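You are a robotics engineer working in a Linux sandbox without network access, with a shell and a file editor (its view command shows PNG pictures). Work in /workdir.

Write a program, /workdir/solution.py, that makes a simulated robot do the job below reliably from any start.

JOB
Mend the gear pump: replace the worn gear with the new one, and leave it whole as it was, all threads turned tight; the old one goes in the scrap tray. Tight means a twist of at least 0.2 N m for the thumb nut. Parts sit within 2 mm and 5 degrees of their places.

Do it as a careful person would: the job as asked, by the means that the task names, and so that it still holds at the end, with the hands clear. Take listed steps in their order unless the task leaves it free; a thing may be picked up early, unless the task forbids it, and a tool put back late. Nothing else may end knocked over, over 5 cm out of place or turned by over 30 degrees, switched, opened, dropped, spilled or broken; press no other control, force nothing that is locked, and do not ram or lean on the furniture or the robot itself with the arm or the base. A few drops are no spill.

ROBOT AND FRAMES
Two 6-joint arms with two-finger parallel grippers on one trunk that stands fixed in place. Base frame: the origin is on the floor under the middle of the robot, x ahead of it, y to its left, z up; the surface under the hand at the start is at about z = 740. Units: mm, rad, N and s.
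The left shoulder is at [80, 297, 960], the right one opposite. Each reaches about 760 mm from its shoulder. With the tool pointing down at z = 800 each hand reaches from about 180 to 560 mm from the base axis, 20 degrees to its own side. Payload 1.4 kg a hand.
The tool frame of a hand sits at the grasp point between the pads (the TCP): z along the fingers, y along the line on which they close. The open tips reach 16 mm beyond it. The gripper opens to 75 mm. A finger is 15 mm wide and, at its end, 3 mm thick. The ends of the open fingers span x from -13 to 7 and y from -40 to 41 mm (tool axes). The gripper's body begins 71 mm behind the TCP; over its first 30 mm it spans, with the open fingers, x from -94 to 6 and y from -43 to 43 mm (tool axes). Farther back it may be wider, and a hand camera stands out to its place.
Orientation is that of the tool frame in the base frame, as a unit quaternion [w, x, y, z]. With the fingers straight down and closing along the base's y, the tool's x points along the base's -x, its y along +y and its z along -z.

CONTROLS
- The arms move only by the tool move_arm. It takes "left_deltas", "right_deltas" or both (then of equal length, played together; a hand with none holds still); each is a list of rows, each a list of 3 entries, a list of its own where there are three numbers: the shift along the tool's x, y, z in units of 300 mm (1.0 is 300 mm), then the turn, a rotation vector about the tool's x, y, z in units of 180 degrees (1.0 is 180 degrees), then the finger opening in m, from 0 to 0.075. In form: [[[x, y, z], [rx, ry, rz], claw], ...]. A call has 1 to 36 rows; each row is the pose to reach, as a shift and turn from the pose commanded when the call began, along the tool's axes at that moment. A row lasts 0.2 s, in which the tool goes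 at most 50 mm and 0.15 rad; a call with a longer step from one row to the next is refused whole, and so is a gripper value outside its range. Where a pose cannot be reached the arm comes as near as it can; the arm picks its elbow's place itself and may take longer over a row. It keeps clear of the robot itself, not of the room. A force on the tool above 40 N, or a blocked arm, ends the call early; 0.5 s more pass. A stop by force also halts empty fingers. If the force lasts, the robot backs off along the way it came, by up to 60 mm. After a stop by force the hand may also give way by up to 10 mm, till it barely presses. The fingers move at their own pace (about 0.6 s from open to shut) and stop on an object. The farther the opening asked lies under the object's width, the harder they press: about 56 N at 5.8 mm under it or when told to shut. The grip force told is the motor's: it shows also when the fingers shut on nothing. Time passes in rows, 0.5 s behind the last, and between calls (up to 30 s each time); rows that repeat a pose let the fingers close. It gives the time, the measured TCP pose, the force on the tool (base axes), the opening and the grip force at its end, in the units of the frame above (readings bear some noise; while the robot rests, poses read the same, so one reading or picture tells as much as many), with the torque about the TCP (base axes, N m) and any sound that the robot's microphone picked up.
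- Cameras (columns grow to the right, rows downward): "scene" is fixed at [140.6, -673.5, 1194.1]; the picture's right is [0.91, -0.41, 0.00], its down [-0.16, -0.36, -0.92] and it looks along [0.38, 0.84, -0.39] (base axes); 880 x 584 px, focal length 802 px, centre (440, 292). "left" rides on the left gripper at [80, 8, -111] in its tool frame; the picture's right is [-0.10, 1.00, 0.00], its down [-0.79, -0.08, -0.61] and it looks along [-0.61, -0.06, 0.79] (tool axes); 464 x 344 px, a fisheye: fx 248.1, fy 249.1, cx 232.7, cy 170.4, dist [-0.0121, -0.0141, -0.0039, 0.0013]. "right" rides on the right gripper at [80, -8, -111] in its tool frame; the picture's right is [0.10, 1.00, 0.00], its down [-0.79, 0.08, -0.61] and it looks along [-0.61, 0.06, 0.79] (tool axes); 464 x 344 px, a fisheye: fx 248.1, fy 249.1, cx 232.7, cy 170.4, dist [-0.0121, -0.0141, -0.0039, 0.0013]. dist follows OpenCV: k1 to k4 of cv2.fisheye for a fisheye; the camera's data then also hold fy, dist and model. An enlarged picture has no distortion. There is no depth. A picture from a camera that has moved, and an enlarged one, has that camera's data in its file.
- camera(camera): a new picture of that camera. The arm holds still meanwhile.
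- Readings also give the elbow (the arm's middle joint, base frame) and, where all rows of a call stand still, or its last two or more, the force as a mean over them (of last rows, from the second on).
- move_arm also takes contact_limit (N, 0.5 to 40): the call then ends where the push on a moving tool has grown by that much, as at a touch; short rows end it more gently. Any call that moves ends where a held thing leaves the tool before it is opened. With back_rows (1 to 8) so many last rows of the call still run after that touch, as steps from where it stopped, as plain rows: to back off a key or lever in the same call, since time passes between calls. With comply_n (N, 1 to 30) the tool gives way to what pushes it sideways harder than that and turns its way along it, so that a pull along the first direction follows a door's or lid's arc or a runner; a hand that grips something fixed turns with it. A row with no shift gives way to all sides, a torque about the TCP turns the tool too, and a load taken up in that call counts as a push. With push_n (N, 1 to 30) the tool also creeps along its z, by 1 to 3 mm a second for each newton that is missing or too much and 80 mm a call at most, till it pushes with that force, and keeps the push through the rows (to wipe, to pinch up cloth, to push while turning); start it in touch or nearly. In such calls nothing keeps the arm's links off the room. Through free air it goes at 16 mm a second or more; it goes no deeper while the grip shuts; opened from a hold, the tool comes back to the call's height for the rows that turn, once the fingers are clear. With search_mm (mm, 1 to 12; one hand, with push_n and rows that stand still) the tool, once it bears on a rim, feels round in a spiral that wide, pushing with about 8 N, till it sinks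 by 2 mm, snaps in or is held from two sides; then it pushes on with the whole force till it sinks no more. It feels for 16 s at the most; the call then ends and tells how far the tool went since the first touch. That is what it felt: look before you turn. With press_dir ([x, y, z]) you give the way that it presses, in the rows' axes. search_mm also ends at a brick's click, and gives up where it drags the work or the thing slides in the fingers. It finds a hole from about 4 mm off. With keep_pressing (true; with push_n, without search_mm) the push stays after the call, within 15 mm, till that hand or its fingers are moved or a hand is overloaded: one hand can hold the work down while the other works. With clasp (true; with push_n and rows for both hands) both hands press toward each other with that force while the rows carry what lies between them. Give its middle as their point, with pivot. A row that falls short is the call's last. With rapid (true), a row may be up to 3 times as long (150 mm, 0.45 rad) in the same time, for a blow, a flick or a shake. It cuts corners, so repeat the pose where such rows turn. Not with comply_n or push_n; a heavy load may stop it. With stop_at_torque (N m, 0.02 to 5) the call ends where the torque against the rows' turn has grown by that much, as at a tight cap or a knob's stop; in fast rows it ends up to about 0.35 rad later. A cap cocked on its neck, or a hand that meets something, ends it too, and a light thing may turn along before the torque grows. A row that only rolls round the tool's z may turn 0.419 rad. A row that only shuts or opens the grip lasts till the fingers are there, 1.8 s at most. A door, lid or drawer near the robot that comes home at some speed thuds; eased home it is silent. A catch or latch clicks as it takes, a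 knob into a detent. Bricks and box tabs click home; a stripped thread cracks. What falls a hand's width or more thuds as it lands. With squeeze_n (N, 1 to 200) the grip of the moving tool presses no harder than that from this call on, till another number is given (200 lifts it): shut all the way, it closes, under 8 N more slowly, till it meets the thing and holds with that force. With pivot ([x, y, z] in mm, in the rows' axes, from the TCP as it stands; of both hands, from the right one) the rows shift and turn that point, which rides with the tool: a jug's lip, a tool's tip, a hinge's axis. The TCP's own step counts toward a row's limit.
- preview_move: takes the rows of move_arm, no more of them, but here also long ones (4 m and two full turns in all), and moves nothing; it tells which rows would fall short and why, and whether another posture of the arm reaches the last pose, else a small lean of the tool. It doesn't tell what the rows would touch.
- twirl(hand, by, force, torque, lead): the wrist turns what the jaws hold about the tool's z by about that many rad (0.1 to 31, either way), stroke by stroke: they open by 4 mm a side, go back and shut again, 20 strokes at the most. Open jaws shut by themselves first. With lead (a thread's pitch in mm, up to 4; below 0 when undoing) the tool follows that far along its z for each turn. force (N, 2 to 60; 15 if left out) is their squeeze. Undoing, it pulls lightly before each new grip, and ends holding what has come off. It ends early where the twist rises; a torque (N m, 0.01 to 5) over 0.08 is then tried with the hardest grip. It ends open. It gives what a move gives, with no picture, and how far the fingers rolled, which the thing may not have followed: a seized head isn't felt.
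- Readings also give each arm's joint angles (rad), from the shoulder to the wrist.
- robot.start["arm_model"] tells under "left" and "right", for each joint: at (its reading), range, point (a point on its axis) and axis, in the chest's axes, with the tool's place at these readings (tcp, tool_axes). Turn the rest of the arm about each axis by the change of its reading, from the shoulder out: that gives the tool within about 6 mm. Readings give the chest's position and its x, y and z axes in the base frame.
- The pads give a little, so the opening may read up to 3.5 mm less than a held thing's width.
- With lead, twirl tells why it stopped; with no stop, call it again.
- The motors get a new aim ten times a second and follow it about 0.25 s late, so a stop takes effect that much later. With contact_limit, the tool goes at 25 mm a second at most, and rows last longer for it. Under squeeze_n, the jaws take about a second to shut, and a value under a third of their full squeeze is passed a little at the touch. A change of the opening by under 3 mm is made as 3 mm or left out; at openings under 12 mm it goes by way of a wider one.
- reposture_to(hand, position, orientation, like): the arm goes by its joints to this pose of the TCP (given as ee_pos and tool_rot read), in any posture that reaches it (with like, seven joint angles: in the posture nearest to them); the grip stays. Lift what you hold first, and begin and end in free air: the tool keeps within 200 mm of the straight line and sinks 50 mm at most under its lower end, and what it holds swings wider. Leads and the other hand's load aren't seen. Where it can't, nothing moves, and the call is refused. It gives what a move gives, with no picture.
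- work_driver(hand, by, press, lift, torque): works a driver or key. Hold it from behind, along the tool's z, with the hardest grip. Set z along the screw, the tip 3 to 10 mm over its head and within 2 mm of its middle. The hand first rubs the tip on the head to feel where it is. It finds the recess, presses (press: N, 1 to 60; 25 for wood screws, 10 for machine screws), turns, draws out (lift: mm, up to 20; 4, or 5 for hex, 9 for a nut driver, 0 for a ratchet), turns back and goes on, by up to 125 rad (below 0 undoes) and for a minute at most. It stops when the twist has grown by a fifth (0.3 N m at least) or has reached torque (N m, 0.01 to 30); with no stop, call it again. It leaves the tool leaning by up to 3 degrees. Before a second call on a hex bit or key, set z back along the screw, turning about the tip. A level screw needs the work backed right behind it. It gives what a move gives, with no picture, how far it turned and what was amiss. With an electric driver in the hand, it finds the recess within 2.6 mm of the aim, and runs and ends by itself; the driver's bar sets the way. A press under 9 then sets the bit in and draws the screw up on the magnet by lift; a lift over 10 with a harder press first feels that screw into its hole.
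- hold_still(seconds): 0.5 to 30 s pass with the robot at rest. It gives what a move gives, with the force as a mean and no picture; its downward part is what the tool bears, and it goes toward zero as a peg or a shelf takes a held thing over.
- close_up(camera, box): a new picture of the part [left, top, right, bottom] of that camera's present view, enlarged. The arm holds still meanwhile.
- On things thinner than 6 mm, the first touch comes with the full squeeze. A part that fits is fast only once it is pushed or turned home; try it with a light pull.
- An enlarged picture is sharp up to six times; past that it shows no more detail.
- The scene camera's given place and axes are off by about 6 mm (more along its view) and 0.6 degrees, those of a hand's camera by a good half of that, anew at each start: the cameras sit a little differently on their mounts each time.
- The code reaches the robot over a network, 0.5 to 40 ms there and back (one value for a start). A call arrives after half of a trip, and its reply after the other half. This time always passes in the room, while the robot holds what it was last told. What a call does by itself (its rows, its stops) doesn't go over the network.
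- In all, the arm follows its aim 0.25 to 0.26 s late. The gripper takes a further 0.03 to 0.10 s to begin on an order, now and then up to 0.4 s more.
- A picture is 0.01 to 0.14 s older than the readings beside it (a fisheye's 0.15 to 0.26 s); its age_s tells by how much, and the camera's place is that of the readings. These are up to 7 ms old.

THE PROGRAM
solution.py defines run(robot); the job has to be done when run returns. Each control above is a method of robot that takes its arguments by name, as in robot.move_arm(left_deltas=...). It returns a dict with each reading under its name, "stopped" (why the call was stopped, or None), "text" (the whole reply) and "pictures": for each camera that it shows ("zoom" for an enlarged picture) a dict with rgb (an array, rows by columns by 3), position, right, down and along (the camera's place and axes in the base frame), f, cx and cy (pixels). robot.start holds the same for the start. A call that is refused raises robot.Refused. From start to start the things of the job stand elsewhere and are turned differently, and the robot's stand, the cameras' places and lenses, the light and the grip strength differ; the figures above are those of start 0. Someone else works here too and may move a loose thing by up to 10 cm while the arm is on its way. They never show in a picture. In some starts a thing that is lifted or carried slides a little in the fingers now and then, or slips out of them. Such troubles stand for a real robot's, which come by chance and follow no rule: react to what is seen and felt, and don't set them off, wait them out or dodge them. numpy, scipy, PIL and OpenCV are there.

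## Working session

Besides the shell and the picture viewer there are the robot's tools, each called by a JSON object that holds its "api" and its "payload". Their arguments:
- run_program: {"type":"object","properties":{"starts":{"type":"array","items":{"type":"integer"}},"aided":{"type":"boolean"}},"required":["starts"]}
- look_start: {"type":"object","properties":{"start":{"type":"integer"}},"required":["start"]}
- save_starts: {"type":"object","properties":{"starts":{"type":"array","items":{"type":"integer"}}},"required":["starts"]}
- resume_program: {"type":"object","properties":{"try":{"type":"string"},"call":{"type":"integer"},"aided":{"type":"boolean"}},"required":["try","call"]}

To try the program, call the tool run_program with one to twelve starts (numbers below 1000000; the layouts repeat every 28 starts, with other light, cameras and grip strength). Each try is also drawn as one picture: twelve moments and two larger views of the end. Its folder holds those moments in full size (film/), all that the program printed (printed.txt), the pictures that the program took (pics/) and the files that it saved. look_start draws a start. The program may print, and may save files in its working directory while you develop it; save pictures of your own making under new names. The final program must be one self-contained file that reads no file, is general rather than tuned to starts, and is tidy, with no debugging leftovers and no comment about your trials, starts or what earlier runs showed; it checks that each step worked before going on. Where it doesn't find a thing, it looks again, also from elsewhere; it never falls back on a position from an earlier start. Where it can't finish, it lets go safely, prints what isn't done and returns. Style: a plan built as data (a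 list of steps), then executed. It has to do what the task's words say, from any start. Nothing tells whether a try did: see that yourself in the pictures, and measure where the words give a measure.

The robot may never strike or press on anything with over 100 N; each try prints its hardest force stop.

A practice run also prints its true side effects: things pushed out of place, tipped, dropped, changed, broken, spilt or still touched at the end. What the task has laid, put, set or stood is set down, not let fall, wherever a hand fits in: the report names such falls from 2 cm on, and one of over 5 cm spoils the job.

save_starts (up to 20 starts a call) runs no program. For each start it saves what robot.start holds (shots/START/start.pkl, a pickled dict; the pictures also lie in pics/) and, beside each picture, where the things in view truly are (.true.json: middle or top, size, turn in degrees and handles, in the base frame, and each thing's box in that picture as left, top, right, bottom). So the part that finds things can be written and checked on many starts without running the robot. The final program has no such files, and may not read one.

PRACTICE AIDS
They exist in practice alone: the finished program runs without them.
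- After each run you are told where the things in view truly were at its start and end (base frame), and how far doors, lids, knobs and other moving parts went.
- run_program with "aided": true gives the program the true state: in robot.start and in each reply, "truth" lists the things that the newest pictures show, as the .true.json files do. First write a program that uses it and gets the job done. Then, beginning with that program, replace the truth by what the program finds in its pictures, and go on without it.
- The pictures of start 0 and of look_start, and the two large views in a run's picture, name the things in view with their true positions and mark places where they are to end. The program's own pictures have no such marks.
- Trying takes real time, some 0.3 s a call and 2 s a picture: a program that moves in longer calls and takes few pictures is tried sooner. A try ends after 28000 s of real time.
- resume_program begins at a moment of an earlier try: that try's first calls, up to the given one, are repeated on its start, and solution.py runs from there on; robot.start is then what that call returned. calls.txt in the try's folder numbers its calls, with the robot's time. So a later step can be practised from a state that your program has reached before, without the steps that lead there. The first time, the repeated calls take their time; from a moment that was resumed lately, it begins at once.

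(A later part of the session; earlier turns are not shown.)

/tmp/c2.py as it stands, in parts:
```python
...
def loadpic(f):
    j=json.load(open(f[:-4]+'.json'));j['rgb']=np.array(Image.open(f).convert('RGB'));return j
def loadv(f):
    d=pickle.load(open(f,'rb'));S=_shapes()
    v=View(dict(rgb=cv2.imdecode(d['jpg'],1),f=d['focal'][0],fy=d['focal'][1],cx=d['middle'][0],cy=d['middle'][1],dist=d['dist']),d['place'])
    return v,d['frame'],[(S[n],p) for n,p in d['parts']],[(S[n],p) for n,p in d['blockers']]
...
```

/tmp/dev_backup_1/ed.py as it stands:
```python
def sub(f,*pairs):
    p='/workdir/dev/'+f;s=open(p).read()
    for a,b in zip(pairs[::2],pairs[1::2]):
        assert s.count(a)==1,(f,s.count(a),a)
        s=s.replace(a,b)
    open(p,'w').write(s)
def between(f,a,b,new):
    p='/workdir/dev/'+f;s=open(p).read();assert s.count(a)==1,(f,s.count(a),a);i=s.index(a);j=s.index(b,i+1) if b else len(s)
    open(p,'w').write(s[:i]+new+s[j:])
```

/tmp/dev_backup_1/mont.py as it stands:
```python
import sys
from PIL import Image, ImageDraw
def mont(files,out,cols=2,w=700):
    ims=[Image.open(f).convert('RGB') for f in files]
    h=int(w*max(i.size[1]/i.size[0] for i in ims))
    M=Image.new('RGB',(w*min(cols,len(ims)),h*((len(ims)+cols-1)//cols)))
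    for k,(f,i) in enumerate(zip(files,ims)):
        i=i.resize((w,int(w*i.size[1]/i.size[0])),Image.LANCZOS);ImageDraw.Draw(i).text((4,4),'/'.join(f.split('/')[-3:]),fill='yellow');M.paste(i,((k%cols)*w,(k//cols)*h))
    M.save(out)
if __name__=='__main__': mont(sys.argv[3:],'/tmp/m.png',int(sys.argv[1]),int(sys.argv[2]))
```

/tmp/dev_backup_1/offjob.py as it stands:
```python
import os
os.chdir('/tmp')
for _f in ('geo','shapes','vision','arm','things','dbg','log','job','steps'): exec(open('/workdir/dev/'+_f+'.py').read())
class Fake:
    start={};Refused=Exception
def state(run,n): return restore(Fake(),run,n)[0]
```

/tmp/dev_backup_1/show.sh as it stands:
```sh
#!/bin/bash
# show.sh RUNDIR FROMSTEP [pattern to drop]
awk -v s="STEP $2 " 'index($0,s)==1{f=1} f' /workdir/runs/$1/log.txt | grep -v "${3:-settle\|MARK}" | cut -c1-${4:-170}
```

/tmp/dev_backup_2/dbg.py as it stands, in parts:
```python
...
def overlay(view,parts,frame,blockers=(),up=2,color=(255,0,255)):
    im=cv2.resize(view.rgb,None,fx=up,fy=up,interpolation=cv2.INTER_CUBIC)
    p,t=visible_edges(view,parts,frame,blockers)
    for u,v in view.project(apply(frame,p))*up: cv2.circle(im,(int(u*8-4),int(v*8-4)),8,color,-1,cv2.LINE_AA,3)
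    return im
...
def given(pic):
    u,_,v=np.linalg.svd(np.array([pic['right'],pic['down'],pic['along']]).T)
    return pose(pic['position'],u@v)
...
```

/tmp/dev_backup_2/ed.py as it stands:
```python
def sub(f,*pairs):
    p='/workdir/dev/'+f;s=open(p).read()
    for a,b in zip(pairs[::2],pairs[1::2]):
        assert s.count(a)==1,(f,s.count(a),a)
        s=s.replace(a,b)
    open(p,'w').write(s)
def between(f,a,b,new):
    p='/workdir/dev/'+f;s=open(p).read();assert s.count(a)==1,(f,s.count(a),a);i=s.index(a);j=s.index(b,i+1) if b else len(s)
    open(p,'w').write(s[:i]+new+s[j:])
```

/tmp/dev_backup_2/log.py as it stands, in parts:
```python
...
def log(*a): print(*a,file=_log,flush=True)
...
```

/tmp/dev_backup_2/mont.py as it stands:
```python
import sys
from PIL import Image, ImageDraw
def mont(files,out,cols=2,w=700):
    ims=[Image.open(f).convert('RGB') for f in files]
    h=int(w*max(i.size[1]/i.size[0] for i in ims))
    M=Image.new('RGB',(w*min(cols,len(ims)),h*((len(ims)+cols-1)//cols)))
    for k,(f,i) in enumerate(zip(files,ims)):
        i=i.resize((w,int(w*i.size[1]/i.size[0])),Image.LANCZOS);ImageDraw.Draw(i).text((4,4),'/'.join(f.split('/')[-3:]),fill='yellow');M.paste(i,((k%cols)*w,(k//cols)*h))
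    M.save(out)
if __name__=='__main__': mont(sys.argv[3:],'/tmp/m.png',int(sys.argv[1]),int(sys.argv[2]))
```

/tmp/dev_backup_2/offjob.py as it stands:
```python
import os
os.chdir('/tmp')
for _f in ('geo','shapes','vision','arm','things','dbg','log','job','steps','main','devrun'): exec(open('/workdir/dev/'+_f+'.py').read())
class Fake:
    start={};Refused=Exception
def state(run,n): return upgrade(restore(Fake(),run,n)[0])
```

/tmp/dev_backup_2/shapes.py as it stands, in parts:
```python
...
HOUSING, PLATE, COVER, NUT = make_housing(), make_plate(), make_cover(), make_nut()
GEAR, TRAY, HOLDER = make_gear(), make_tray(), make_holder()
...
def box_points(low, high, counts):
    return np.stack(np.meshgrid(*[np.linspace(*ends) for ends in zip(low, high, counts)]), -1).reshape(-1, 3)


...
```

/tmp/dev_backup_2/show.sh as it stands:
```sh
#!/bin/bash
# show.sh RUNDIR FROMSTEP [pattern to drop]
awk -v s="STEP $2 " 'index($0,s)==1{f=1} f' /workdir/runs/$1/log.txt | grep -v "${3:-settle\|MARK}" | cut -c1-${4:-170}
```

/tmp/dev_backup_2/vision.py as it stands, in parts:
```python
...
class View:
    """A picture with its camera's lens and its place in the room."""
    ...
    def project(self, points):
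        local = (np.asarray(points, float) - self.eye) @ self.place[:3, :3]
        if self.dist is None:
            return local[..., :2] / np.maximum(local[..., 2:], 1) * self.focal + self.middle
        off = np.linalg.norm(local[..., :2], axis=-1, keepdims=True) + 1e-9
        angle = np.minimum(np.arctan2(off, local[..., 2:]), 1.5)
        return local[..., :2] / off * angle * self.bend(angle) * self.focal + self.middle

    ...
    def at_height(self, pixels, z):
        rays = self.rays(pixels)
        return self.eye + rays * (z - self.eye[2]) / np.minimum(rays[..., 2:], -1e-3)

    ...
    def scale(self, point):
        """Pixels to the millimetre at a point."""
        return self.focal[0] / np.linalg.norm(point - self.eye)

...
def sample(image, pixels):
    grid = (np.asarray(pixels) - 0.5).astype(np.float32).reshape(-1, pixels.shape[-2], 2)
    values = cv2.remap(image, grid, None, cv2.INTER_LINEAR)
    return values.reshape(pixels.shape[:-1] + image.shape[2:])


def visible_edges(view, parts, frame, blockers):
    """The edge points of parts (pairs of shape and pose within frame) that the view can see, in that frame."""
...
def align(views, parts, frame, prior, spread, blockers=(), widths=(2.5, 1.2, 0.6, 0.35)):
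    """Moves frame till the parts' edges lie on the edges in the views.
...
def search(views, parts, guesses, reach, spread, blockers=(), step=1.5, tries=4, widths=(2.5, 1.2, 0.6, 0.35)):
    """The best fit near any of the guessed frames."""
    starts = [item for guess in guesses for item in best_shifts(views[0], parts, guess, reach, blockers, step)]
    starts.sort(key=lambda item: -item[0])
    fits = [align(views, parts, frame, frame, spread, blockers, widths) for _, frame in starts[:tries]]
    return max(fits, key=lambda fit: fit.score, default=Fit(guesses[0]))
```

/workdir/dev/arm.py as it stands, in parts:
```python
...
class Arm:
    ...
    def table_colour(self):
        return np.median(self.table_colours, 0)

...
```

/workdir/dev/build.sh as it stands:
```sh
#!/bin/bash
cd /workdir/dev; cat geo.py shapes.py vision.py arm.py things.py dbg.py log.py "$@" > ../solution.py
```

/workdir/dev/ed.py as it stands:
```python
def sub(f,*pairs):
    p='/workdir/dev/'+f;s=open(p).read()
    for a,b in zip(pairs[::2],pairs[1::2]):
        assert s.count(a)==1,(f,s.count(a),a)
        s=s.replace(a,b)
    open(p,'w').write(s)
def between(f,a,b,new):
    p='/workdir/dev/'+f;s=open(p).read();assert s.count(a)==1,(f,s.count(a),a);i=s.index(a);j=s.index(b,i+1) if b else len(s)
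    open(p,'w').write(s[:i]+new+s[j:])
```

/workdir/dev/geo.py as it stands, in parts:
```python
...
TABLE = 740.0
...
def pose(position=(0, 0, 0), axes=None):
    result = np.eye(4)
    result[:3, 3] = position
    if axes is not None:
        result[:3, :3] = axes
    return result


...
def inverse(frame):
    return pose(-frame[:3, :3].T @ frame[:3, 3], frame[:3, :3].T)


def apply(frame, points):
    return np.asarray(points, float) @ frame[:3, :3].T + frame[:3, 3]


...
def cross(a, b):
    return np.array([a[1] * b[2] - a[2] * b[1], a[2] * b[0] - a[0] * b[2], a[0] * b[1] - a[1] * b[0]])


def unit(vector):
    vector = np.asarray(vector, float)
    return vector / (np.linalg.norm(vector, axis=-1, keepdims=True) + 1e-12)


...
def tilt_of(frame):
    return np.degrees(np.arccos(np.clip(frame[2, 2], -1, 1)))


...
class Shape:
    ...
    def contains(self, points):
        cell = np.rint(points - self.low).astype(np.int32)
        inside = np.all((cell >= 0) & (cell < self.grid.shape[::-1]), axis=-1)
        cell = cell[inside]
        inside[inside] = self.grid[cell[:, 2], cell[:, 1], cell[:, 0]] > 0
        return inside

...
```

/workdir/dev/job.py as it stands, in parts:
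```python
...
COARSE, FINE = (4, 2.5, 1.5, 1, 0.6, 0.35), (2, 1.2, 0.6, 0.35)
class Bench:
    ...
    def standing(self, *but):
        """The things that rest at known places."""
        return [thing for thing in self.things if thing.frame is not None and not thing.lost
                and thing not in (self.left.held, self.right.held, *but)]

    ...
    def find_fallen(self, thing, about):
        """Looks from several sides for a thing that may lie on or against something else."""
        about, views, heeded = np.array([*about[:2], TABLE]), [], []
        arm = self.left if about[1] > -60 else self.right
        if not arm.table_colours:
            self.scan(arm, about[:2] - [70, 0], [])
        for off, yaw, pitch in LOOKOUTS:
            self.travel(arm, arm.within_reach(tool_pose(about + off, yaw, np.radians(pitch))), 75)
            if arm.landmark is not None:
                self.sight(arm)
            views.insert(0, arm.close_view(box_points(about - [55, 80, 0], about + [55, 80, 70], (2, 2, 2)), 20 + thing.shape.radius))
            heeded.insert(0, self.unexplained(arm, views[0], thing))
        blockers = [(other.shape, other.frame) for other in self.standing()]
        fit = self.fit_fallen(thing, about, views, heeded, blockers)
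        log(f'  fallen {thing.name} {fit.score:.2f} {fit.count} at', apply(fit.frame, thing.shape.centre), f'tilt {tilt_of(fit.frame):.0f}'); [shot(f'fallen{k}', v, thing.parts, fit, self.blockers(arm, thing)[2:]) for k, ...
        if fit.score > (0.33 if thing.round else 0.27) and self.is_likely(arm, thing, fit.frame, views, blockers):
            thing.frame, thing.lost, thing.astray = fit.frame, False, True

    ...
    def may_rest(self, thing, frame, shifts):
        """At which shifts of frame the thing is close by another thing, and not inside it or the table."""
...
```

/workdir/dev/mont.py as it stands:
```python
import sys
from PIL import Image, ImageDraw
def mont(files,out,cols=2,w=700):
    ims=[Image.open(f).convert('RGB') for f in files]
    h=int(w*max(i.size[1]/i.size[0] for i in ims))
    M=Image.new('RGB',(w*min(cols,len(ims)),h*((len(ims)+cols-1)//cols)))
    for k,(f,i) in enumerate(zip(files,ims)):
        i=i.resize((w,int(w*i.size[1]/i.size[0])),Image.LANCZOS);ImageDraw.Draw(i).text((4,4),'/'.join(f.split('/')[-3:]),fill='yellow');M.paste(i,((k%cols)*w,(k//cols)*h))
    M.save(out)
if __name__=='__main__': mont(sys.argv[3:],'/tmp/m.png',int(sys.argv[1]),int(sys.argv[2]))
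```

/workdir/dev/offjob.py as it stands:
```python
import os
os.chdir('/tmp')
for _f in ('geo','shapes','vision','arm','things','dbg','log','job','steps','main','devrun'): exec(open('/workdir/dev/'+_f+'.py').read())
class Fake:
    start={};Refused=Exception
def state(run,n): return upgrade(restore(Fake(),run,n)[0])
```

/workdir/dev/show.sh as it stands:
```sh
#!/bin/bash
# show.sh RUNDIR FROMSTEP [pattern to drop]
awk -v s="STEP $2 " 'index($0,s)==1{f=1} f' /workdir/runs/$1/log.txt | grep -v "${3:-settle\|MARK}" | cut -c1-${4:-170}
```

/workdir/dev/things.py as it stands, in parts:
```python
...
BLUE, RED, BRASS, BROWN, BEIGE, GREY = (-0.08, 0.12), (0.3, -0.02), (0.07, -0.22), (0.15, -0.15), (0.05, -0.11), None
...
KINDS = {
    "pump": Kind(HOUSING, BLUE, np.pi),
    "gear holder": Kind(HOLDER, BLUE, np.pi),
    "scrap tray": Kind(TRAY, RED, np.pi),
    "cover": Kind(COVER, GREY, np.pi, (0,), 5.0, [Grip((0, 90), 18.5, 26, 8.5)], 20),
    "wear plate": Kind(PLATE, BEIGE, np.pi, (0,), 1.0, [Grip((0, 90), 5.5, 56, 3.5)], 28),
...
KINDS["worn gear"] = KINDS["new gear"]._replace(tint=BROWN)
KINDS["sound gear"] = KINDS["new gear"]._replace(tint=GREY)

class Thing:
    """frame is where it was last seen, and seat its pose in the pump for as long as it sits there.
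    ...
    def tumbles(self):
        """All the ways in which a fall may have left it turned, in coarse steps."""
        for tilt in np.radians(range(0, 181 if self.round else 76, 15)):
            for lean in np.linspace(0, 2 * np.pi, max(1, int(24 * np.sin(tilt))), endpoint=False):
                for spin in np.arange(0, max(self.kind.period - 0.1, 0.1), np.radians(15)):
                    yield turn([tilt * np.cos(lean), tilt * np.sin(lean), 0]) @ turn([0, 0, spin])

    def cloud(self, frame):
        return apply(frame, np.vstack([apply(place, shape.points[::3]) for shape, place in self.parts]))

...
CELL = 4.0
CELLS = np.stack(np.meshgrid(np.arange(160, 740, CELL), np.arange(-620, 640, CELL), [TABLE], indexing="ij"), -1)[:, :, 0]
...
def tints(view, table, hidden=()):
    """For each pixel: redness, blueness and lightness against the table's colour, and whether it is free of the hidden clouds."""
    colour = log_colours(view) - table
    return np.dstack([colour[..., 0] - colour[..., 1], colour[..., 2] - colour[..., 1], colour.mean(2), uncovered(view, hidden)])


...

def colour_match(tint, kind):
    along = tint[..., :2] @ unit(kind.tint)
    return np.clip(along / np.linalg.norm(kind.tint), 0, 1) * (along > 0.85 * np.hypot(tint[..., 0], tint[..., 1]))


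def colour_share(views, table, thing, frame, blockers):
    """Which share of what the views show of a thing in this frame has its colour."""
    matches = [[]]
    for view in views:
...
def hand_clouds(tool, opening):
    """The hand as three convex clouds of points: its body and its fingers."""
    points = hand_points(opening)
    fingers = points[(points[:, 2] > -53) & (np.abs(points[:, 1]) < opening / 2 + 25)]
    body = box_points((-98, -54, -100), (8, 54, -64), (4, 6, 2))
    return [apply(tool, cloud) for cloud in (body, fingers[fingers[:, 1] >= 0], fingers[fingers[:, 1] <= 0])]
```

```bash
cd /workdir/dev; ./show.sh 032_start112 11 "MARK\|colour\|sight" 170 | sed -n 8,34p; ./show.sh 032_start114 13 "MARK\|colour\|sight\|look new gear False" 170 | grep -A12 "fallen new gear 0.35" | head -40; ./show.sh 030_start100 11 "MARK\|colour\|sight" 200 | sed -n 8,24p;  ./show.sh 030_start107 11 "MARK\|colour\|sight" 200 | sed -n 8,22p; cd ../runs;  python ../dev/mont.py 4 380 $(ls 032_start112/o/04[2-3]*{fallen,worngear}*.jpg | head -6) $(ls 030_start100/o/05[3-5]*{fallen,worngear}*.jpg | head -6)
```

```text
    settle 1 True [ 0.2 -0.5  1.3 -0.2 -0.5 -0.1] trim [ 0.9 -0.6  1.7  0.1 -0.3 -0.2]
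   SLIP worn gear at [429.89 194.07 825.55] since 9.1 from [439.75 211.71 751.  ] call 409
TROUBLE the worn gear slipped out of the fingers
  fallen worn gear 0.44 1138 at [440.01 214.05 788.28] tilt 45
  relay worn gear by left to [448. 528. 740.] 0 cost 2.83 [ 58.04 -15.  ] (46, 12, 11, False, 20) goal pitch 30.0
  look worn gear True 0.57 287/286 at [430.17 198.05 772.26] tilt 46 yaw 13
    settle 0 True [-0.  -0.5 -3.2 -0.3  0.4  0.1] trim [ 0.9 -0.6  1.7  0.1 -0.3 -0.2]
  look worn gear True 0.58 286/284 at [430.03 197.05 772.52] tilt 47 yaw 12
    settle 0 True [-1.1 -0.7 -2.7 -0.3  0.6  0.3] trim [ 0.9 -0.6  1.7  0.1 -0.3 -0.2]
    settle 5 False [-1.8  0.5 -7.8  0.7  0.3 -0.4] trim [ -3.7   0.2 -21.7   1.1   1.1  -0.6]
  closed on worn gear w 11.2 F [-0.6  1.4  9.6] [-0.18 -0.01  0.06]
  lifted [-0.7 -0.5  1.9 -0.3  0.2 -0. ] [-3.9 -0.1 -0.4]
TROUBLE the worn gear did not come up
  fallen worn gear 0.42 1026 at [440.05 212.84 786.98] tilt 50
  relay worn gear by left to [448. 528. 740.] 0 cost 3.58 [63.94  0.  ] (46, 12, 11, False, 20) goal pitch 50.0
  look worn gear True 0.64 301/294 at [432.13 196.44 772.53] tilt 52 yaw 16
    settle 2 True [ 0.5 -0.8  3.5 -0.4 -0.2  0.1] trim [ 2.1 -0.5  1.4 -0.  -0.5  0.1]
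  look worn gear True 0.65 293/291 at [431.99 196.58 773.07] tilt 52 yaw 16
    settle 0 True [-0.6 -1.1  1.5 -0.3  0.1 -0. ] trim [ 2.1 -0.5  1.4 -0.  -0.5  0.1]
    settle 5 False [-1.1  1.4 -6.8  0.5  0.1 -0.1] trim [ -2.1   2.8 -21.7   1.1   0.9  -0.2]
  closed on worn gear w 11.2 F [-0.3  0.3 10.5] [-0.15  0.06  0.07]
  lifted [ 0.1  0.4  1.6 -0.2  0.   0.1] [ 5.  -1.1 -0.5]
TROUBLE the worn gear did not come up
  fallen worn gear 0.34 1024 at [418.95 232.02 784.55] tilt 95
  look worn gear False 0.45 309/282 at [214.73 -53.62 762.89] tilt 95 yaw 16
  look worn gear False 0.43 309/309 at [625.5  172.48 758.06] tilt 85 yaw -98
  look worn gear False 0.47 288/309 at [606.85 -19.1  780.52] tilt 136 yaw -161
  fallen new gear 0.35 1061 at [531.75 162.73 785.47] tilt 55
  relay new gear by left to [396. 180. 740.] 0 cost 2.78 [58.5 40. ] (46, 12, 11, False, 20) goal pitch -15.0
  look new gear True 0.67 169/227 at [542.33 180.42 773.46] tilt 59 yaw -106
    settle 1 True [ 0.2 -0.6 -0.5 -0.1  0.2 -0.2] trim [ 0.2 -0.4 -2.1  0.2  0.1  0.2]
  look new gear True 0.71 193/271 at [542.26 180.95 774.1 ] tilt 60 yaw -106
    settle 0 True [-0.5 -0.4 -1.2 -0.   0.3 -0.3] trim [ 0.2 -0.4 -2.1  0.2  0.1  0.2]
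    settle 1 True [ 0.1 -0.6 -0.6 -0.1  0.1 -0.3] trim [-0.2 -0.4 -3.5  0.2  0.3  0. ]
  closed on new gear w 12.9 F [-0.4  1.8  0.2] [-0.24 -0.51 -0.9 ]
  lifted [-0.8  1.2  1.7  0.9  0.9 -1.7] [-1.5  4.5 -7.1]
TROUBLE the new gear did not come up
  fallen new gear 0.28 1040 at [516.04 163.1  784.81] tilt 115
TROUBLE the new gear was not found
  fallen new gear 0.27 921 at [525.56 164.06 777.66] tilt 59
    settle 1 True [ 0.7 -0.6  1.   0.1 -0.1  0. ] trim [ 0.7 -1.9  1.7 -0.2 -0.2 -0.2]
   SLIP worn gear at [414.24 142.67 827.6 ] since 9.1 from [443.85 161.22 751.  ] call 528
TROUBLE the worn gear slipped out of the fingers
  fallen worn gear 0.31 944 at [423.77 179.06 784.12] tilt 100
  look worn gear True 0.52 271/309 at [446.53 189.04 790.4 ] tilt 100 yaw 12
  relay worn gear by left to [304. 124. 740.] 90 cost 1.91 [ 0. 15.] (21, 41, 10, False, 20) goal pitch 5.0
  look worn gear False 0.23 246/292 at [446.61 180.49 789.18] tilt 99 yaw 10
    settle 1 True [ 1.9 -1.2  0.8 -0.2 -0.2  0.2] trim [ 1.  -1.7 -1.9  0.1  0.2 -0.1]
  look worn gear False 0.26 234/284 at [454.29 179.44 792.23] tilt 109 yaw 9
    settle 0 True [ 1.5 -1.   0.3 -0.1 -0.4  0.2] trim [ 1.  -1.7 -1.9  0.1  0.2 -0.1]
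    settle 5 False [-2.   0.1 -6.5  0.   0.8 -0. ] trim [ -6.5   0.4 -26.5  -0.    1.8   0.3]
  closed on worn gear w 10.8 F [-3.2  4.3 19.2] [-0.35 -0.08  0.45]
   STOP left stops so far: 1, the hardest at 40 N | stopped in row 1 (left hand): the force on the tool passed its limit at 40 N (the readings are from after the stop); the commanded pose is now the m
TROUBLE the left arm stopped in row 1 (left hand): the force on the tool passed its limit at 40 N (the readings are from after the stop); the commanded pose is now the measured one
  fallen worn gear 0.31 970 at [422.19 182.56 787.04] tilt 101
  look worn gear True 0.55 276/296 at [444.57 183.69 794.12] tilt 101 yaw 22
  relay worn gear by left to [304. 404. 740.] 38 cost 3.56 [ 1.49 45.  ] (21, 41, 10, False, 20) goal pitch -18.0
    settle 1 True [ 0.7  0.1  1.6 -0.1  0.   0.1] trim [ 0.  -0.2  0.8  0.1 -0.2  0. ]
   SLIP worn gear at [405.23 169.16 814.65] since 9.0 from [439.84 166.24 751.  ] call 523
TROUBLE the worn gear slipped out of the fingers
  fallen worn gear 0.32 985 at [419.14 183.79 784.39] tilt 96
  look worn gear True 0.55 280/309 at [442.85 192.59 785.37] tilt 96 yaw 13
  relay worn gear by left to [300. 176. 740.] 38 cost 3.57 [ 0.86 45.  ] (21, 41, 10, False, 20) goal pitch -13.0
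  look worn gear False 0.21 269/285 at [441.   184.11 789.73] tilt 99 yaw 2
    settle 0 True [-1.   1.  -3.1 -0.2  0.2  0. ] trim [ 0.  -0.2  0.8  0.1 -0.2  0. ]
  look worn gear False 0.17 211/280 at [447.11 188.57 784.61] tilt 94 yaw 17
    settle 0 True [-1.4  1.  -3.5 -0.1  0.4  0.1] trim [ 0.  -0.2  0.8  0.1 -0.2  0. ]
    settle 5 False [-0.8 -0.3 -3.4 -0.1  0.6 -0.1] trim [ -5.5   2.2 -22.8   0.5   2.7   0.2]
   STOP left stops so far: 1, the hardest at 40 N | stopped in row 1 (left hand): the force on the tool passed its limit at 40 N (the readings are from after the stop); the commanded pose is now the m
TROUBLE the left arm stopped in row 1 (left hand): the force on the tool passed its limit at 40 N (the readings are from after the stop); the commanded pose is now the measured one
  fallen worn gear 0.29 1093 at [418.26 210.03 792.31] tilt 94
  look worn gear False 0.31 293/310 at [439.1  218.31 792.59] tilt 95 yaw 2
```

View /tmp/m.png

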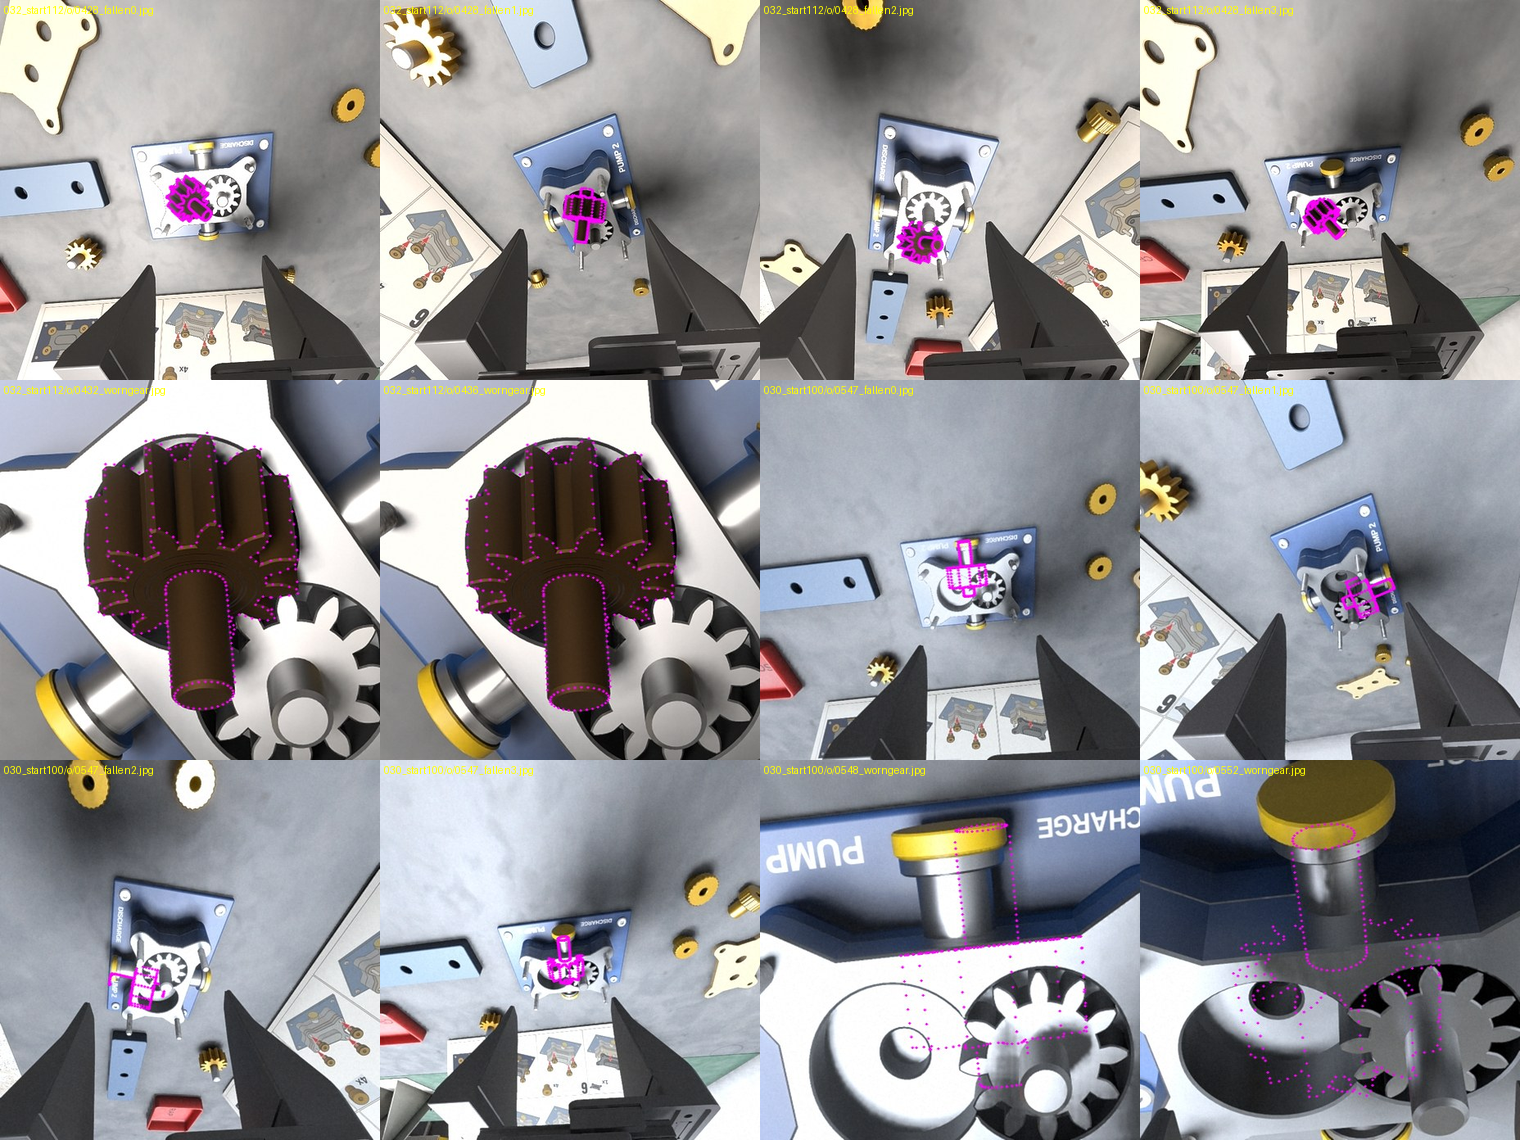

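```bash
cd /workdir/dev; cat > /tmp/t2.py <<'E'
__name__='x';exec(open('/tmp/c2.py').read())
def marks(run):
    return {int(m.group(2)):int(m.group(1)) for m in re.finditer(r'MARK call (\d+) t \S+ next step (\d+)',open(f'/workdir/runs/{run}/log.txt').read())}
for d in sorted(glob.glob('/workdir/runs/032_*')):
    run=d.split('/')[-1];M=marks(run);job=state(run,M[max(M)])
    files=[f for f in sorted(glob.glob(d+'/o/*.pkl')) if re.search('thumbnut|gear.pkl|cover|wearplate',f)]
    L=[l for l in open(d+'/log.txt') if re.match('  look (thumb nut|new gear|worn gear|cover|wear plate)',l)]
    out={}
    if len(files)!=len(L): print('mismatch',len(files),len(L))
    for f in files:
        v,fr,parts,bl=loadv(f)
        name={'newgear':'new gear','worngear':'worn gear','thumbnut':'thumb nut','cover':'cover','wearplate':'wear plate'}[f.split('_')[-1][:-4]]
        if len(out.get(name,[]))>=7: continue
        fit=align([v],parts,fr,fr,(1,1,1,1,1,1),bl,(0.35,))
        if fit.score<0.6: continue
        side=apply(inverse(bl[0][1]),v.eye)[1]-(apply(inverse(bl[0][1]),bl[1][1][:3,3])[1])/2
        arm=job.left if side>0 else job.right
        if not arm.table_colours: continue
        pts,_=visible_edges(v,parts,fr,bl)
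        t=sample(tints(v,arm.table_colour),v.project(apply(fr,0.8*pts+0.2*parts[0][0].centre))[None])[0]
        out.setdefault(name,[]).append(arm.side[0]+'(%.2f %.2f %.1f)'%tuple(np.median(t,0)[:3]))
    print(run,np.exp(job.left.table_colour).round()-8)
    for k in ('new gear','worn gear','thumb nut','wear plate'): print('   ',k[:5],*out.get(k,[]))
E
python /tmp/t2.py
```

```text
032_start108 [154. 154. 152.]
    new g l(0.27 -0.86 -0.3) l(0.27 -0.84 -0.4) l(0.28 -0.79 -0.4) l(0.29 -0.84 -0.5) l(0.29 -0.86 -0.6)
    worn  l(0.29 -0.35 -1.7) r(0.31 -0.45 -1.7) r(0.31 -0.44 -1.7) r(0.49 -0.40 -1.9)
    thumb l(0.26 -0.91 -0.7) l(0.26 -0.90 -0.9) l(0.24 -0.87 -0.4) l(0.24 -0.85 -0.6) l(0.24 -0.85 -0.7) l(0.24 -0.84 -0.6) l(0.23 -0.81 -0.6)
    wear  l(0.11 -0.20 -0.1) l(0.12 -0.22 -0.3) l(0.12 -0.22 -0.3)
032_start109 [147. 161. 169.]
    new g r(0.30 -0.87 -0.8) r(0.31 -0.87 -0.9) r(0.27 -0.82 -0.4) l(0.28 -0.69 -0.9) l(0.30 -0.84 -1.2)
    worn  r(0.26 -0.34 -1.8) r(0.29 -0.36 -2.0) r(0.32 -0.53 -1.6) r(0.28 -0.44 -1.1) r(0.28 -0.40 -1.3) r(0.29 -0.38 -1.7) r(0.29 -0.39 -1.6)
    thumb l(0.22 -0.75 -0.8) l(0.25 -0.86 -0.8) l(0.26 -0.86 -0.8) l(0.26 -0.87 -0.9) l(0.25 -0.86 -0.6)
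    wear  l(0.12 -0.22 0.2) l(0.12 -0.23 0.2) l(0.13 -0.23 -0.1)
032_start110 [140. 149. 151.]
    new g l(0.14 -0.32 -0.3) l(0.28 -0.80 -0.6) l(0.29 -0.85 -0.8)
    worn  l(0.31 -0.39 -1.8) l(0.32 -0.42 -1.8) l(0.29 -0.42 -1.4) l(0.27 -0.33 -0.9) l(0.26 -0.29 -1.4) l(0.29 -0.35 -1.6) r(0.30 -0.43 -1.4)
    thumb l(0.24 -0.86 -1.0) l(0.24 -0.86 -0.9) l(0.24 -0.84 -0.9) l(0.23 -0.82 -0.3) l(0.23 -0.83 -0.4) l(0.23 -0.83 -0.5) l(0.24 -0.85 -0.8)
    wear  l(0.11 -0.20 0.2) l(0.12 -0.22 0.2) l(0.13 -0.24 -0.2)
032_start111 [162. 162. 161.]
    new g l(0.10 -0.29 -0.5) l(0.29 -0.82 -0.9) l(0.29 -0.85 -0.9)
    worn  l(0.30 -0.39 -1.8) r(0.29 -0.40 -1.8) r(0.42 -0.45 -1.7)
    thumb l(0.24 -0.84 -0.6) l(0.24 -0.85 -0.7) l(0.23 -0.84 -0.5) l(0.22 -0.85 -0.6) l(0.24 -0.83 -0.6) l(0.24 -0.85 -0.7) l(0.23 -0.84 -0.6)
    wear  l(0.10 -0.18 -0.1) l(0.11 -0.19 -0.3) l(0.11 -0.19 -0.6) l(0.02 -0.16 0.4) l(0.10 -0.18 -0.0) l(0.12 -0.20 -0.5)
032_start112 [164. 161. 160.]
    new g l(0.25 -0.82 -0.4) l(0.30 -0.44 -1.2) l(0.31 -0.48 -1.2) l(0.32 -0.49 -1.2)
    worn  l(0.30 -0.44 -1.2) l(0.31 -0.45 -1.3) l(0.05 -0.57 -0.2) l(-0.03 0.10 -0.6) l(0.63 -0.05 -0.6) r(0.27 -0.80 -0.4) l(0.23 -0.75 -0.2)
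    thumb l(0.22 -0.82 -0.5) l(0.22 -0.79 -0.5) l(0.22 -0.84 -0.2) l(0.21 -0.74 -0.3)
    wear  l(0.10 -0.17 -0.2)
032_start113 [152. 157. 160.]
    new g l(0.10 -0.19 -0.3) l(0.30 -0.84 -0.7) l(0.30 -0.87 -0.9)
    worn  l(0.30 -0.44 -1.1) r(0.30 -0.42 -1.3) r(0.31 -0.43 -1.6) r(0.31 -0.38 -1.7) r(0.30 -0.38 -1.6) r(0.30 -0.39 -1.7) r(0.54 -0.38 -1.8)
    thumb l(0.03 -0.04 0.4) l(0.20 -0.57 -0.6) l(0.20 -0.55 -0.5) l(0.23 -0.83 -0.4) l(0.22 -0.82 -0.2) l(0.22 -0.84 0.0) l(0.25 -0.85 -0.9)
    wear  l(0.05 -0.19 0.4) l(0.12 -0.23 0.2) l(0.12 -0.23 0.1)
032_start114 [147. 144. 139.]
    new g l(0.24 -0.73 -0.4) l(0.28 -0.86 -0.6) l(0.29 -0.85 -0.7) l(0.28 -0.85 -0.4) l(0.30 -0.88 -0.7) l(0.30 -0.89 -0.7) l(0.31 -0.93 -0.9)
    worn  l(0.30 -0.35 -1.8) r(0.35 -0.44 -1.7) r(0.35 -0.43 -1.8) r(0.57 -0.41 -1.7)
    thumb
    wear  l(0.10 -0.17 -0.1)
032_start115 [147. 149. 149.]
    new g l(0.12 -0.26 -0.4) l(0.21 -0.57 -0.6) l(0.25 -0.70 -0.5)
    worn  l(0.29 -0.40 -1.5) r(0.28 -0.41 -1.6) r(0.28 -0.40 -1.6) l(0.27 -0.38 -0.8) r(0.28 -0.42 -1.4) r(0.27 -0.39 -1.8) r(0.48 -0.41 -1.5)
    thumb l(0.12 -0.61 0.2) l(0.24 -0.85 -0.8) l(0.24 -0.85 -0.7) l(0.22 -0.84 -0.4) l(0.22 -0.84 -0.4) l(0.23 -0.85 -0.4) l(0.23 -0.84 -0.5)
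    wear  l(0.08 -0.21 0.3) l(0.11 -0.24 0.2) l(0.12 -0.24 -0.0)
032_start116 [176. 171. 167.]
    new g l(0.25 -0.69 -0.6) l(0.25 -0.69 -0.6) l(0.24 -0.70 -0.7) l(0.27 -0.76 -0.7) l(0.27 -0.85 -0.4)
    worn  l(0.27 -0.86 -0.8) l(0.28 -0.86 -0.8) l(0.27 -0.77 -0.5) l(0.27 -0.76 -0.4) l(0.26 -0.85 -0.3) l(0.26 -0.85 -0.3) l(0.27 -0.77 -0.5)
    thumb l(0.23 -0.81 -0.5)
    wear  l(0.10 -0.19 -0.0) l(0.11 -0.21 -0.2) l(0.09 -0.19 0.2)
032_start117 [144. 143. 142.]
    new g l(0.17 -0.52 -0.3) l(0.17 -0.48 -0.4) l(0.22 -0.65 -0.4) l(0.27 -0.83 -0.1) l(0.29 -0.84 -0.4) l(0.29 -0.88 -0.5)
    worn  l(0.28 -0.39 -1.5) r(0.30 -0.43 -1.5) r(0.30 -0.41 -1.6) r(0.47 -0.41 -1.4)
    thumb l(0.25 -0.84 -0.9) l(0.24 -0.84 -0.8) l(0.22 -0.67 -0.6)
    wear  l(0.03 -0.21 0.4) l(0.11 -0.23 0.4) l(0.13 -0.24 0.2)
```

```bash
cd /workdir/dev; cp -r /workdir/dev /tmp/dev_backup_3; cat > bench.py <<'E'
__name__='x';exec(open('/tmp/c2.py').read())
import time
def marks(run):
    return {int(m.group(1)):int(m.group(2)) for m in re.finditer(r'MARK call (\d+) t \S+ next step (\d+)',open(f'/workdir/runs/{run}/log.txt').read())}
def cases(runs,names):
  for r in runs:
    for d in sorted(glob.glob(f'/workdir/runs/{r}*')):
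        run=d.split('/')[-1];files=sorted(glob.glob(d+'/o/*_fallen0.pkl'))
        L=[l for l in open(d+'/log.txt') if l.startswith('  fallen')]
        seen={}
        for f,l in zip(files,L):
            name=re.match(r'  fallen (.*?) \d',l).group(1);n=int(f.split('/')[-1][:4])
            if name not in names: continue
            M=marks(run);m=max(k for k in M if k<=n)
            seen[m,name]=seen.get((m,name),0)+1
            if seen[m,name]>3: continue
            yield run,n,m,name,f,l.strip()
def setup(run,n,m,name,f):
    job=state(run,m);arm=job.left
    views=[loadv(f.replace('fallen0',f'fallen{k}'))[0] for k in range(4)];_,old,_,bl=loadv(f)
    if np.allclose(arm.table_colour,0):
        pic=loadpic(sorted(glob.glob(f'/workdir/runs/{run}/pics/*_left.png'))[2]);v=View(pic,given(pic))
        arm.table_colours=[table_colour(v,hand_clouds(v.place@inverse(arm.mount),75))]
    names={id(HOUSING):'pump',id(HOLDER):'gear holder',id(TRAY):'scrap tray',id(PLATE):'wear plate',id(COVER):'cover',id(NUT):'thumb nut',id(GEAR):'new gear'}
    others=[]
    for s,p in bl:
        t=Thing(names[id(s)]);t.frame=p;t.lost=False;others.append(t)
        if s is GEAR and np.linalg.norm(p[:2,3]-bl[0][1][:2,3])<25: t.kind=KINDS['sound gear']
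    job.things=others;job.pump=others[0];job.left.held=job.right.held=None
    return job,arm,views,Thing(name),old,bl
E
python - <<'E'
exec(open('/workdir/dev/bench.py').read())
C=list(cases(['026','027','028','029','030','031','032'],['thumb nut','new gear','worn gear']))
print(len(C))
import collections;print(collections.Counter(c[3] for c in C))
print(len(list(cases(['026','027','028','029','030','031','032'],['cover','wear plate']))))
E
```

```text
65
Counter({'thumb nut': 38, 'worn gear': 21, 'new gear': 6})
9
```

```bash
cd /workdir/dev; python - <<'E'
from ed import *
sub('things.py','''def colour_match(tint, kind):
    along = tint[..., :2] @ unit(kind.tint)
    return np.clip(along / np.linalg.norm(kind.tint), 0, 1) * (along > 0.85 * np.hypot(tint[..., 0], tint[..., 1]))
''','''def colour_match(tint, kind):
    along = tint[..., :2] @ unit(kind.tint)
    match = np.clip(along / np.linalg.norm(kind.tint), 0, 1) * (along > 0.85 * np.hypot(tint[..., 0], tint[..., 1]))
    if kind.tint in (BRASS, BROWN):
        dull = np.degrees(np.arctan2(tint[..., 0], -tint[..., 1])) - 12 * tint[..., 2] > 40
        match *= dull == (kind.tint is BROWN)
    return match
''')
E
cat > /tmp/sil.py <<'E'
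def colour_signs(self, arm, view, thing):
    """For each pixel: 1 if it has the lost thing's colour, -1 if not, and 0 where that tells nothing."""
    alike = [other.cloud(other.frame) for other in self.standing() if other.kind.tint is thing.kind.tint]
    alike += [apply(self.pump.frame, cap) for cap in PORT_CAPS if thing.kind.tint is BRASS]
    tint = tints(view, arm.table_colour, hand_clouds(arm.tool, arm.width) + alike)
    return np.float32((2 * colour_match(tint * [0.6, 0.6, 1, 1], thing.kind) - 1) * tint[..., 3])

def blobs(views, signs, points, size, keep=3):
    """The points at which most of the views show the colour, at least size apart."""
    scores = 0
    for view, sign in zip(views, signs):
        blurred = cv2.GaussianBlur(sign.clip(0), (0, 0), size / 4 * view.scale(points.mean(0)))
        scores = scores + np.sqrt(sample(blurred, view.project(points[:, None]).reshape(-1, 1, 2))[:, 0]) if len(points) < 32000 else scores + np.sqrt(ndimage.map_coordinates(blurred, view.project(points).T[::-1], order=1))
    found = []
    while len(found) < keep and scores.max() > 1.2:
        found.append(points[scores.argmax()])
        scores[np.linalg.norm(points - found[-1], axis=1) < size] = 0
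    return found

def silhouette_fits(views, signs, thing, point):
    """For each way it may be turned, the frame near point in which the thing best covers its colour: (score, frame) pairs."""
    shape, half = thing.shape, int(thing.shape.radius / 2) + 4
    body = np.argwhere(shape.grid[::2, ::2, ::2])[:, ::-1] * 2 + shape.low - shape.centre
    steps = np.arange(-half, half + 1) * 2.0
    shifts = box_points([-12] * 3, [12] * 3, [13] * 3)
    patches = []
    for view, sign in zip(views, signs):
        ray = unit(point - view.eye); a = unit(cross(ray, view.place[:3, 1])); plane = np.array([a, cross(ray, a)])
        patch = sample(sign, view.project(point + np.stack(np.meshgrid(steps, steps), -1) @ plane))
        patches.append((patch, plane, ray / np.linalg.norm(point - view.eye)))
    for axes in thing.tumbles():
        scores, turned = 0, body @ axes.T
        for patch, plane, depth in patches:
            mask = np.zeros_like(patch)
            mask[tuple(np.int32(turned @ plane.T / (1 + turned @ depth)[:, None] / 2 + half + 0.5).clip(0, 2 * half).T[::-1])] = 1
            scores = scores + sample(cv2.filter2D(patch, -1, mask, borderType=cv2.BORDER_CONSTANT), (shifts @ plane.T / 2 + half + 0.5)[None])[0]
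        yield scores.max(), pose(point + shifts[scores.argmax()] - axes @ shape.centre, axes)
PORT_CAPS=[box_points((47*s,-13,8),(53*s,13,35),(2,2,2)) for s in (-1,1)]
E
cat > /tmp/b1.py <<'E'
exec(open('/workdir/dev/bench.py').read());exec(open('/tmp/sil.py').read())
part=int(sys.argv[1]);names=sys.argv[2].split(',')
ims=[];res={}
for i,(run,n,m,name,f,l) in enumerate(cases(['026','027','028','029','030','031','032'],names)):
    if i%2!=part: continue
    job,arm,views,thing,old,bl=setup(run,n,m,name,f);t0=time.time()
    signs=[]
    for v in views:
        arm.error[:]=0;arm.read=v.place@inverse(arm.mount);arm.width=75
        signs.append(colour_signs(job,arm,v,thing))
    about=np.array([*views[3].at_height(np.array([232.,232.]),TABLE+30)[:2],TABLE])
    points=about+box_points((-110,-130,6),(110,130,96),(56,66,23))
    ok=ndimage.map_coordinates(ndimage.maximum_filter(job.clutter,9),((points-CELLS[0,0])[:,:2]/CELL).T,order=0,mode='nearest')==0
    for o in job.standing(): ok&=~o.shape.contains(apply(inverse(o.frame),points))
    B=blobs(views,signs,points[ok],thing.shape.radius)
    cand=sorted((c for p in B for c in silhouette_fits(views,signs,thing,p)),key=lambda c:-c[0])[:16]
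    t1=time.time()
    fits=[align(views,thing.parts,fr,fr,(8,8,8,10,10,10),bl,FINE) for _,fr in cand]
    if not fits: print(i,run,n,name,'no blob |',l[len(name)+7:]);ims.append(np.hstack([views[0].rgb,views[1].rgb]));cv2.putText(ims[-1],f'{i}',(5,30),0,1,(255,255,0),2);continue
    k=int(np.argmax([x.score for x in fits]));fit=fits[k]
    print(i,run,n,name,len(B),f'sil {cand[0][0]:.0f} k {k} {fit.score:.2f} col {colour_share(views,arm.table_colour,thing,fit.frame,bl):.2f} rest {job.may_rest(thing,fit.frame,np.zeros((1,3)))[0]}',apply(fit.frame,thing.shape.centre).round(),f't{tilt_of(fit.frame):.0f} {t1-t0:.1f}s {time.time()-t1:.1f}s |',l[len(name)+7:],flush=True)
    row=[]
    for v in views[:2]:
        u=np.int32(v.project(apply(fit.frame,thing.shape.centre))*2).clip(116,928-116);im=overlay(v,thing.parts,fit.frame,bl,up=2)
        row.append(cv2.resize(im[u[1]-116:u[1]+116,u[0]-116:u[0]+116],(464,464)))
    ims.append(np.hstack(row));cv2.putText(ims[-1],f'{i}',(5,30),0,1,(255,255,0),2)
pickle.dump(ims,open(f'/tmp/ims{part}.pkl','wb'))
E
export OMP_NUM_THREADS=1 OPENBLAS_NUM_THREADS=1; python /tmp/b1.py 0 "new gear,worn gear" > /tmp/o0 2>&1 & python /tmp/b1.py 1 "new gear,worn gear" > /tmp/o1 2>&1; wait; cat /tmp/o0 /tmp/o1 | sort -n
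```

```text
0 030_start100 547 worn gear no blob |  0.31 944 at [423.77 179.06 784.12] tilt 100
1 030_start100 585 worn gear no blob |  0.31 970 at [422.19 182.56 787.04] tilt 101
2 030_start100 626 worn gear no blob |  0.30 1012 at [421.97 182.52 784.67] tilt 98
3 030_start102 726 worn gear 3 sil 867 k 0 0.42 col 0.99 rest True [534. 114. 789.] t41 2.5s 0.8s |  0.27 672 at [527.2  119.47 776.47] tilt 124
4 030_start102 795 worn gear no blob |  0.38 1238 at [672.4  281.42 767.02] tilt 43
5 030_start102 856 worn gear no blob |  0.47 1171 at [691.72 273.06 763.45] tilt 49
6 030_start103 634 worn gear 3 sil 604 k 1 0.28 col 0.89 rest True [472. 168. 761.] t91 2.4s 0.8s |  0.27 1125 at [413.36 302.47 795.37] tilt 93
7 030_start103 768 worn gear no blob |  0.47 89 at [470.9  116.81 777.41] tilt 125
8 030_start107 542 worn gear no blob |  0.32 985 at [419.14 183.79 784.39] tilt 96
9 030_start107 578 worn gear no blob |  0.29 1093 at [418.26 210.03 792.31] tilt 94
10 032_start109 478 worn gear 3 sil 993 k 4 0.42 col 0.97 rest True [375. 151. 760.] t90 2.5s 0.5s |  0.27 651 at [485.66 131.58 778.25] tilt 122
11 032_start110 472 worn gear 3 sil 646 k 8 0.32 col 0.95 rest True [532. 223. 789.] t73 2.5s 0.7s |  0.32 1147 at [532.09 222.5  788.55] tilt 73
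12 032_start110 637 worn gear 3 sil 678 k 3 0.35 col 0.96 rest True [531. 222. 788.] t72 2.5s 0.7s |  0.36 1151 at [531.26 222.03 788.61] tilt 72
13 032_start112 428 worn gear 3 sil 561 k 7 0.44 col 0.94 rest True [440. 214. 788.] t45 2.6s 0.7s |  0.44 1138 at [440.01 214.05 788.28] tilt 45
14 032_start112 466 worn gear 3 sil 551 k 4 0.42 col 0.96 rest True [440. 213. 787.] t50 2.6s 0.7s |  0.42 1026 at [440.05 212.84 786.98] tilt 50
15 032_start112 506 worn gear 3 sil 505 k 7 0.40 col 0.95 rest True [441. 215. 786.] t55 2.6s 0.7s |  0.34 1024 at [418.95 232.02 784.55] tilt 95
16 032_start112 723 new gear no blob |  0.22 1049 at [523.49 -84.41 757.01] tilt 50
17 032_start112 789 new gear no blob |  0.39 1012 at [440.88 215.3  786.26] tilt 56
18 032_start112 829 new gear no blob |  0.40 1004 at [441.12 216.57 785.36] tilt 58
19 032_start113 493 worn gear 3 sil 869 k 6 0.40 col 0.98 rest True [488. 130. 763.] t36 2.6s 0.6s |  0.24 616 at [517.47 228.21 777.03] tilt 124
20 032_start114 505 new gear 3 sil 293 k 10 0.22 col 0.68 rest True [534. 166. 789.] t33 2.6s 0.7s |  0.25 962 at [532.99 169.59 780.41] tilt 93
21 032_start114 658 new gear 3 sil 318 k 6 0.23 col 0.68 rest True [533. 168. 791.] t31 2.5s 0.7s |  0.24 839 at [535.67 175.84 780.34] tilt 86
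22 032_start114 714 new gear 3 sil 328 k 6 0.22 col 0.68 rest True [533. 169. 792.] t30 2.6s 0.7s |  0.26 1120 at [513.3  158.73 786.82] tilt 114
23 032_start116 718 worn gear 3 sil 602 k 2 0.36 col 0.98 rest True [555. 105. 789.] t32 2.5s 0.7s |  0.32 931 at [529.82 125.7  787.71] tilt 124
24 032_start116 807 worn gear 1 sil -794 k 13 0.21 col 0.30 rest False [465. 406. 747.] t18 0.9s 0.5s |  0.17 983 at [485.16 396.85 782.57] tilt 112
25 032_start116 869 worn gear 1 sil -781 k 5 0.19 col 0.32 rest False [466. 406. 746.] t24 0.9s 0.6s |  0.18 1004 at [473.1  396.65 774.67] tilt 70
26 032_start116 932 worn gear 1 sil -767 k 8 0.18 col 0.33 rest False [465. 403. 751.] t35 0.9s 0.6s |  0.16 1018 at [485.43 397.14 780.24] tilt 108
```

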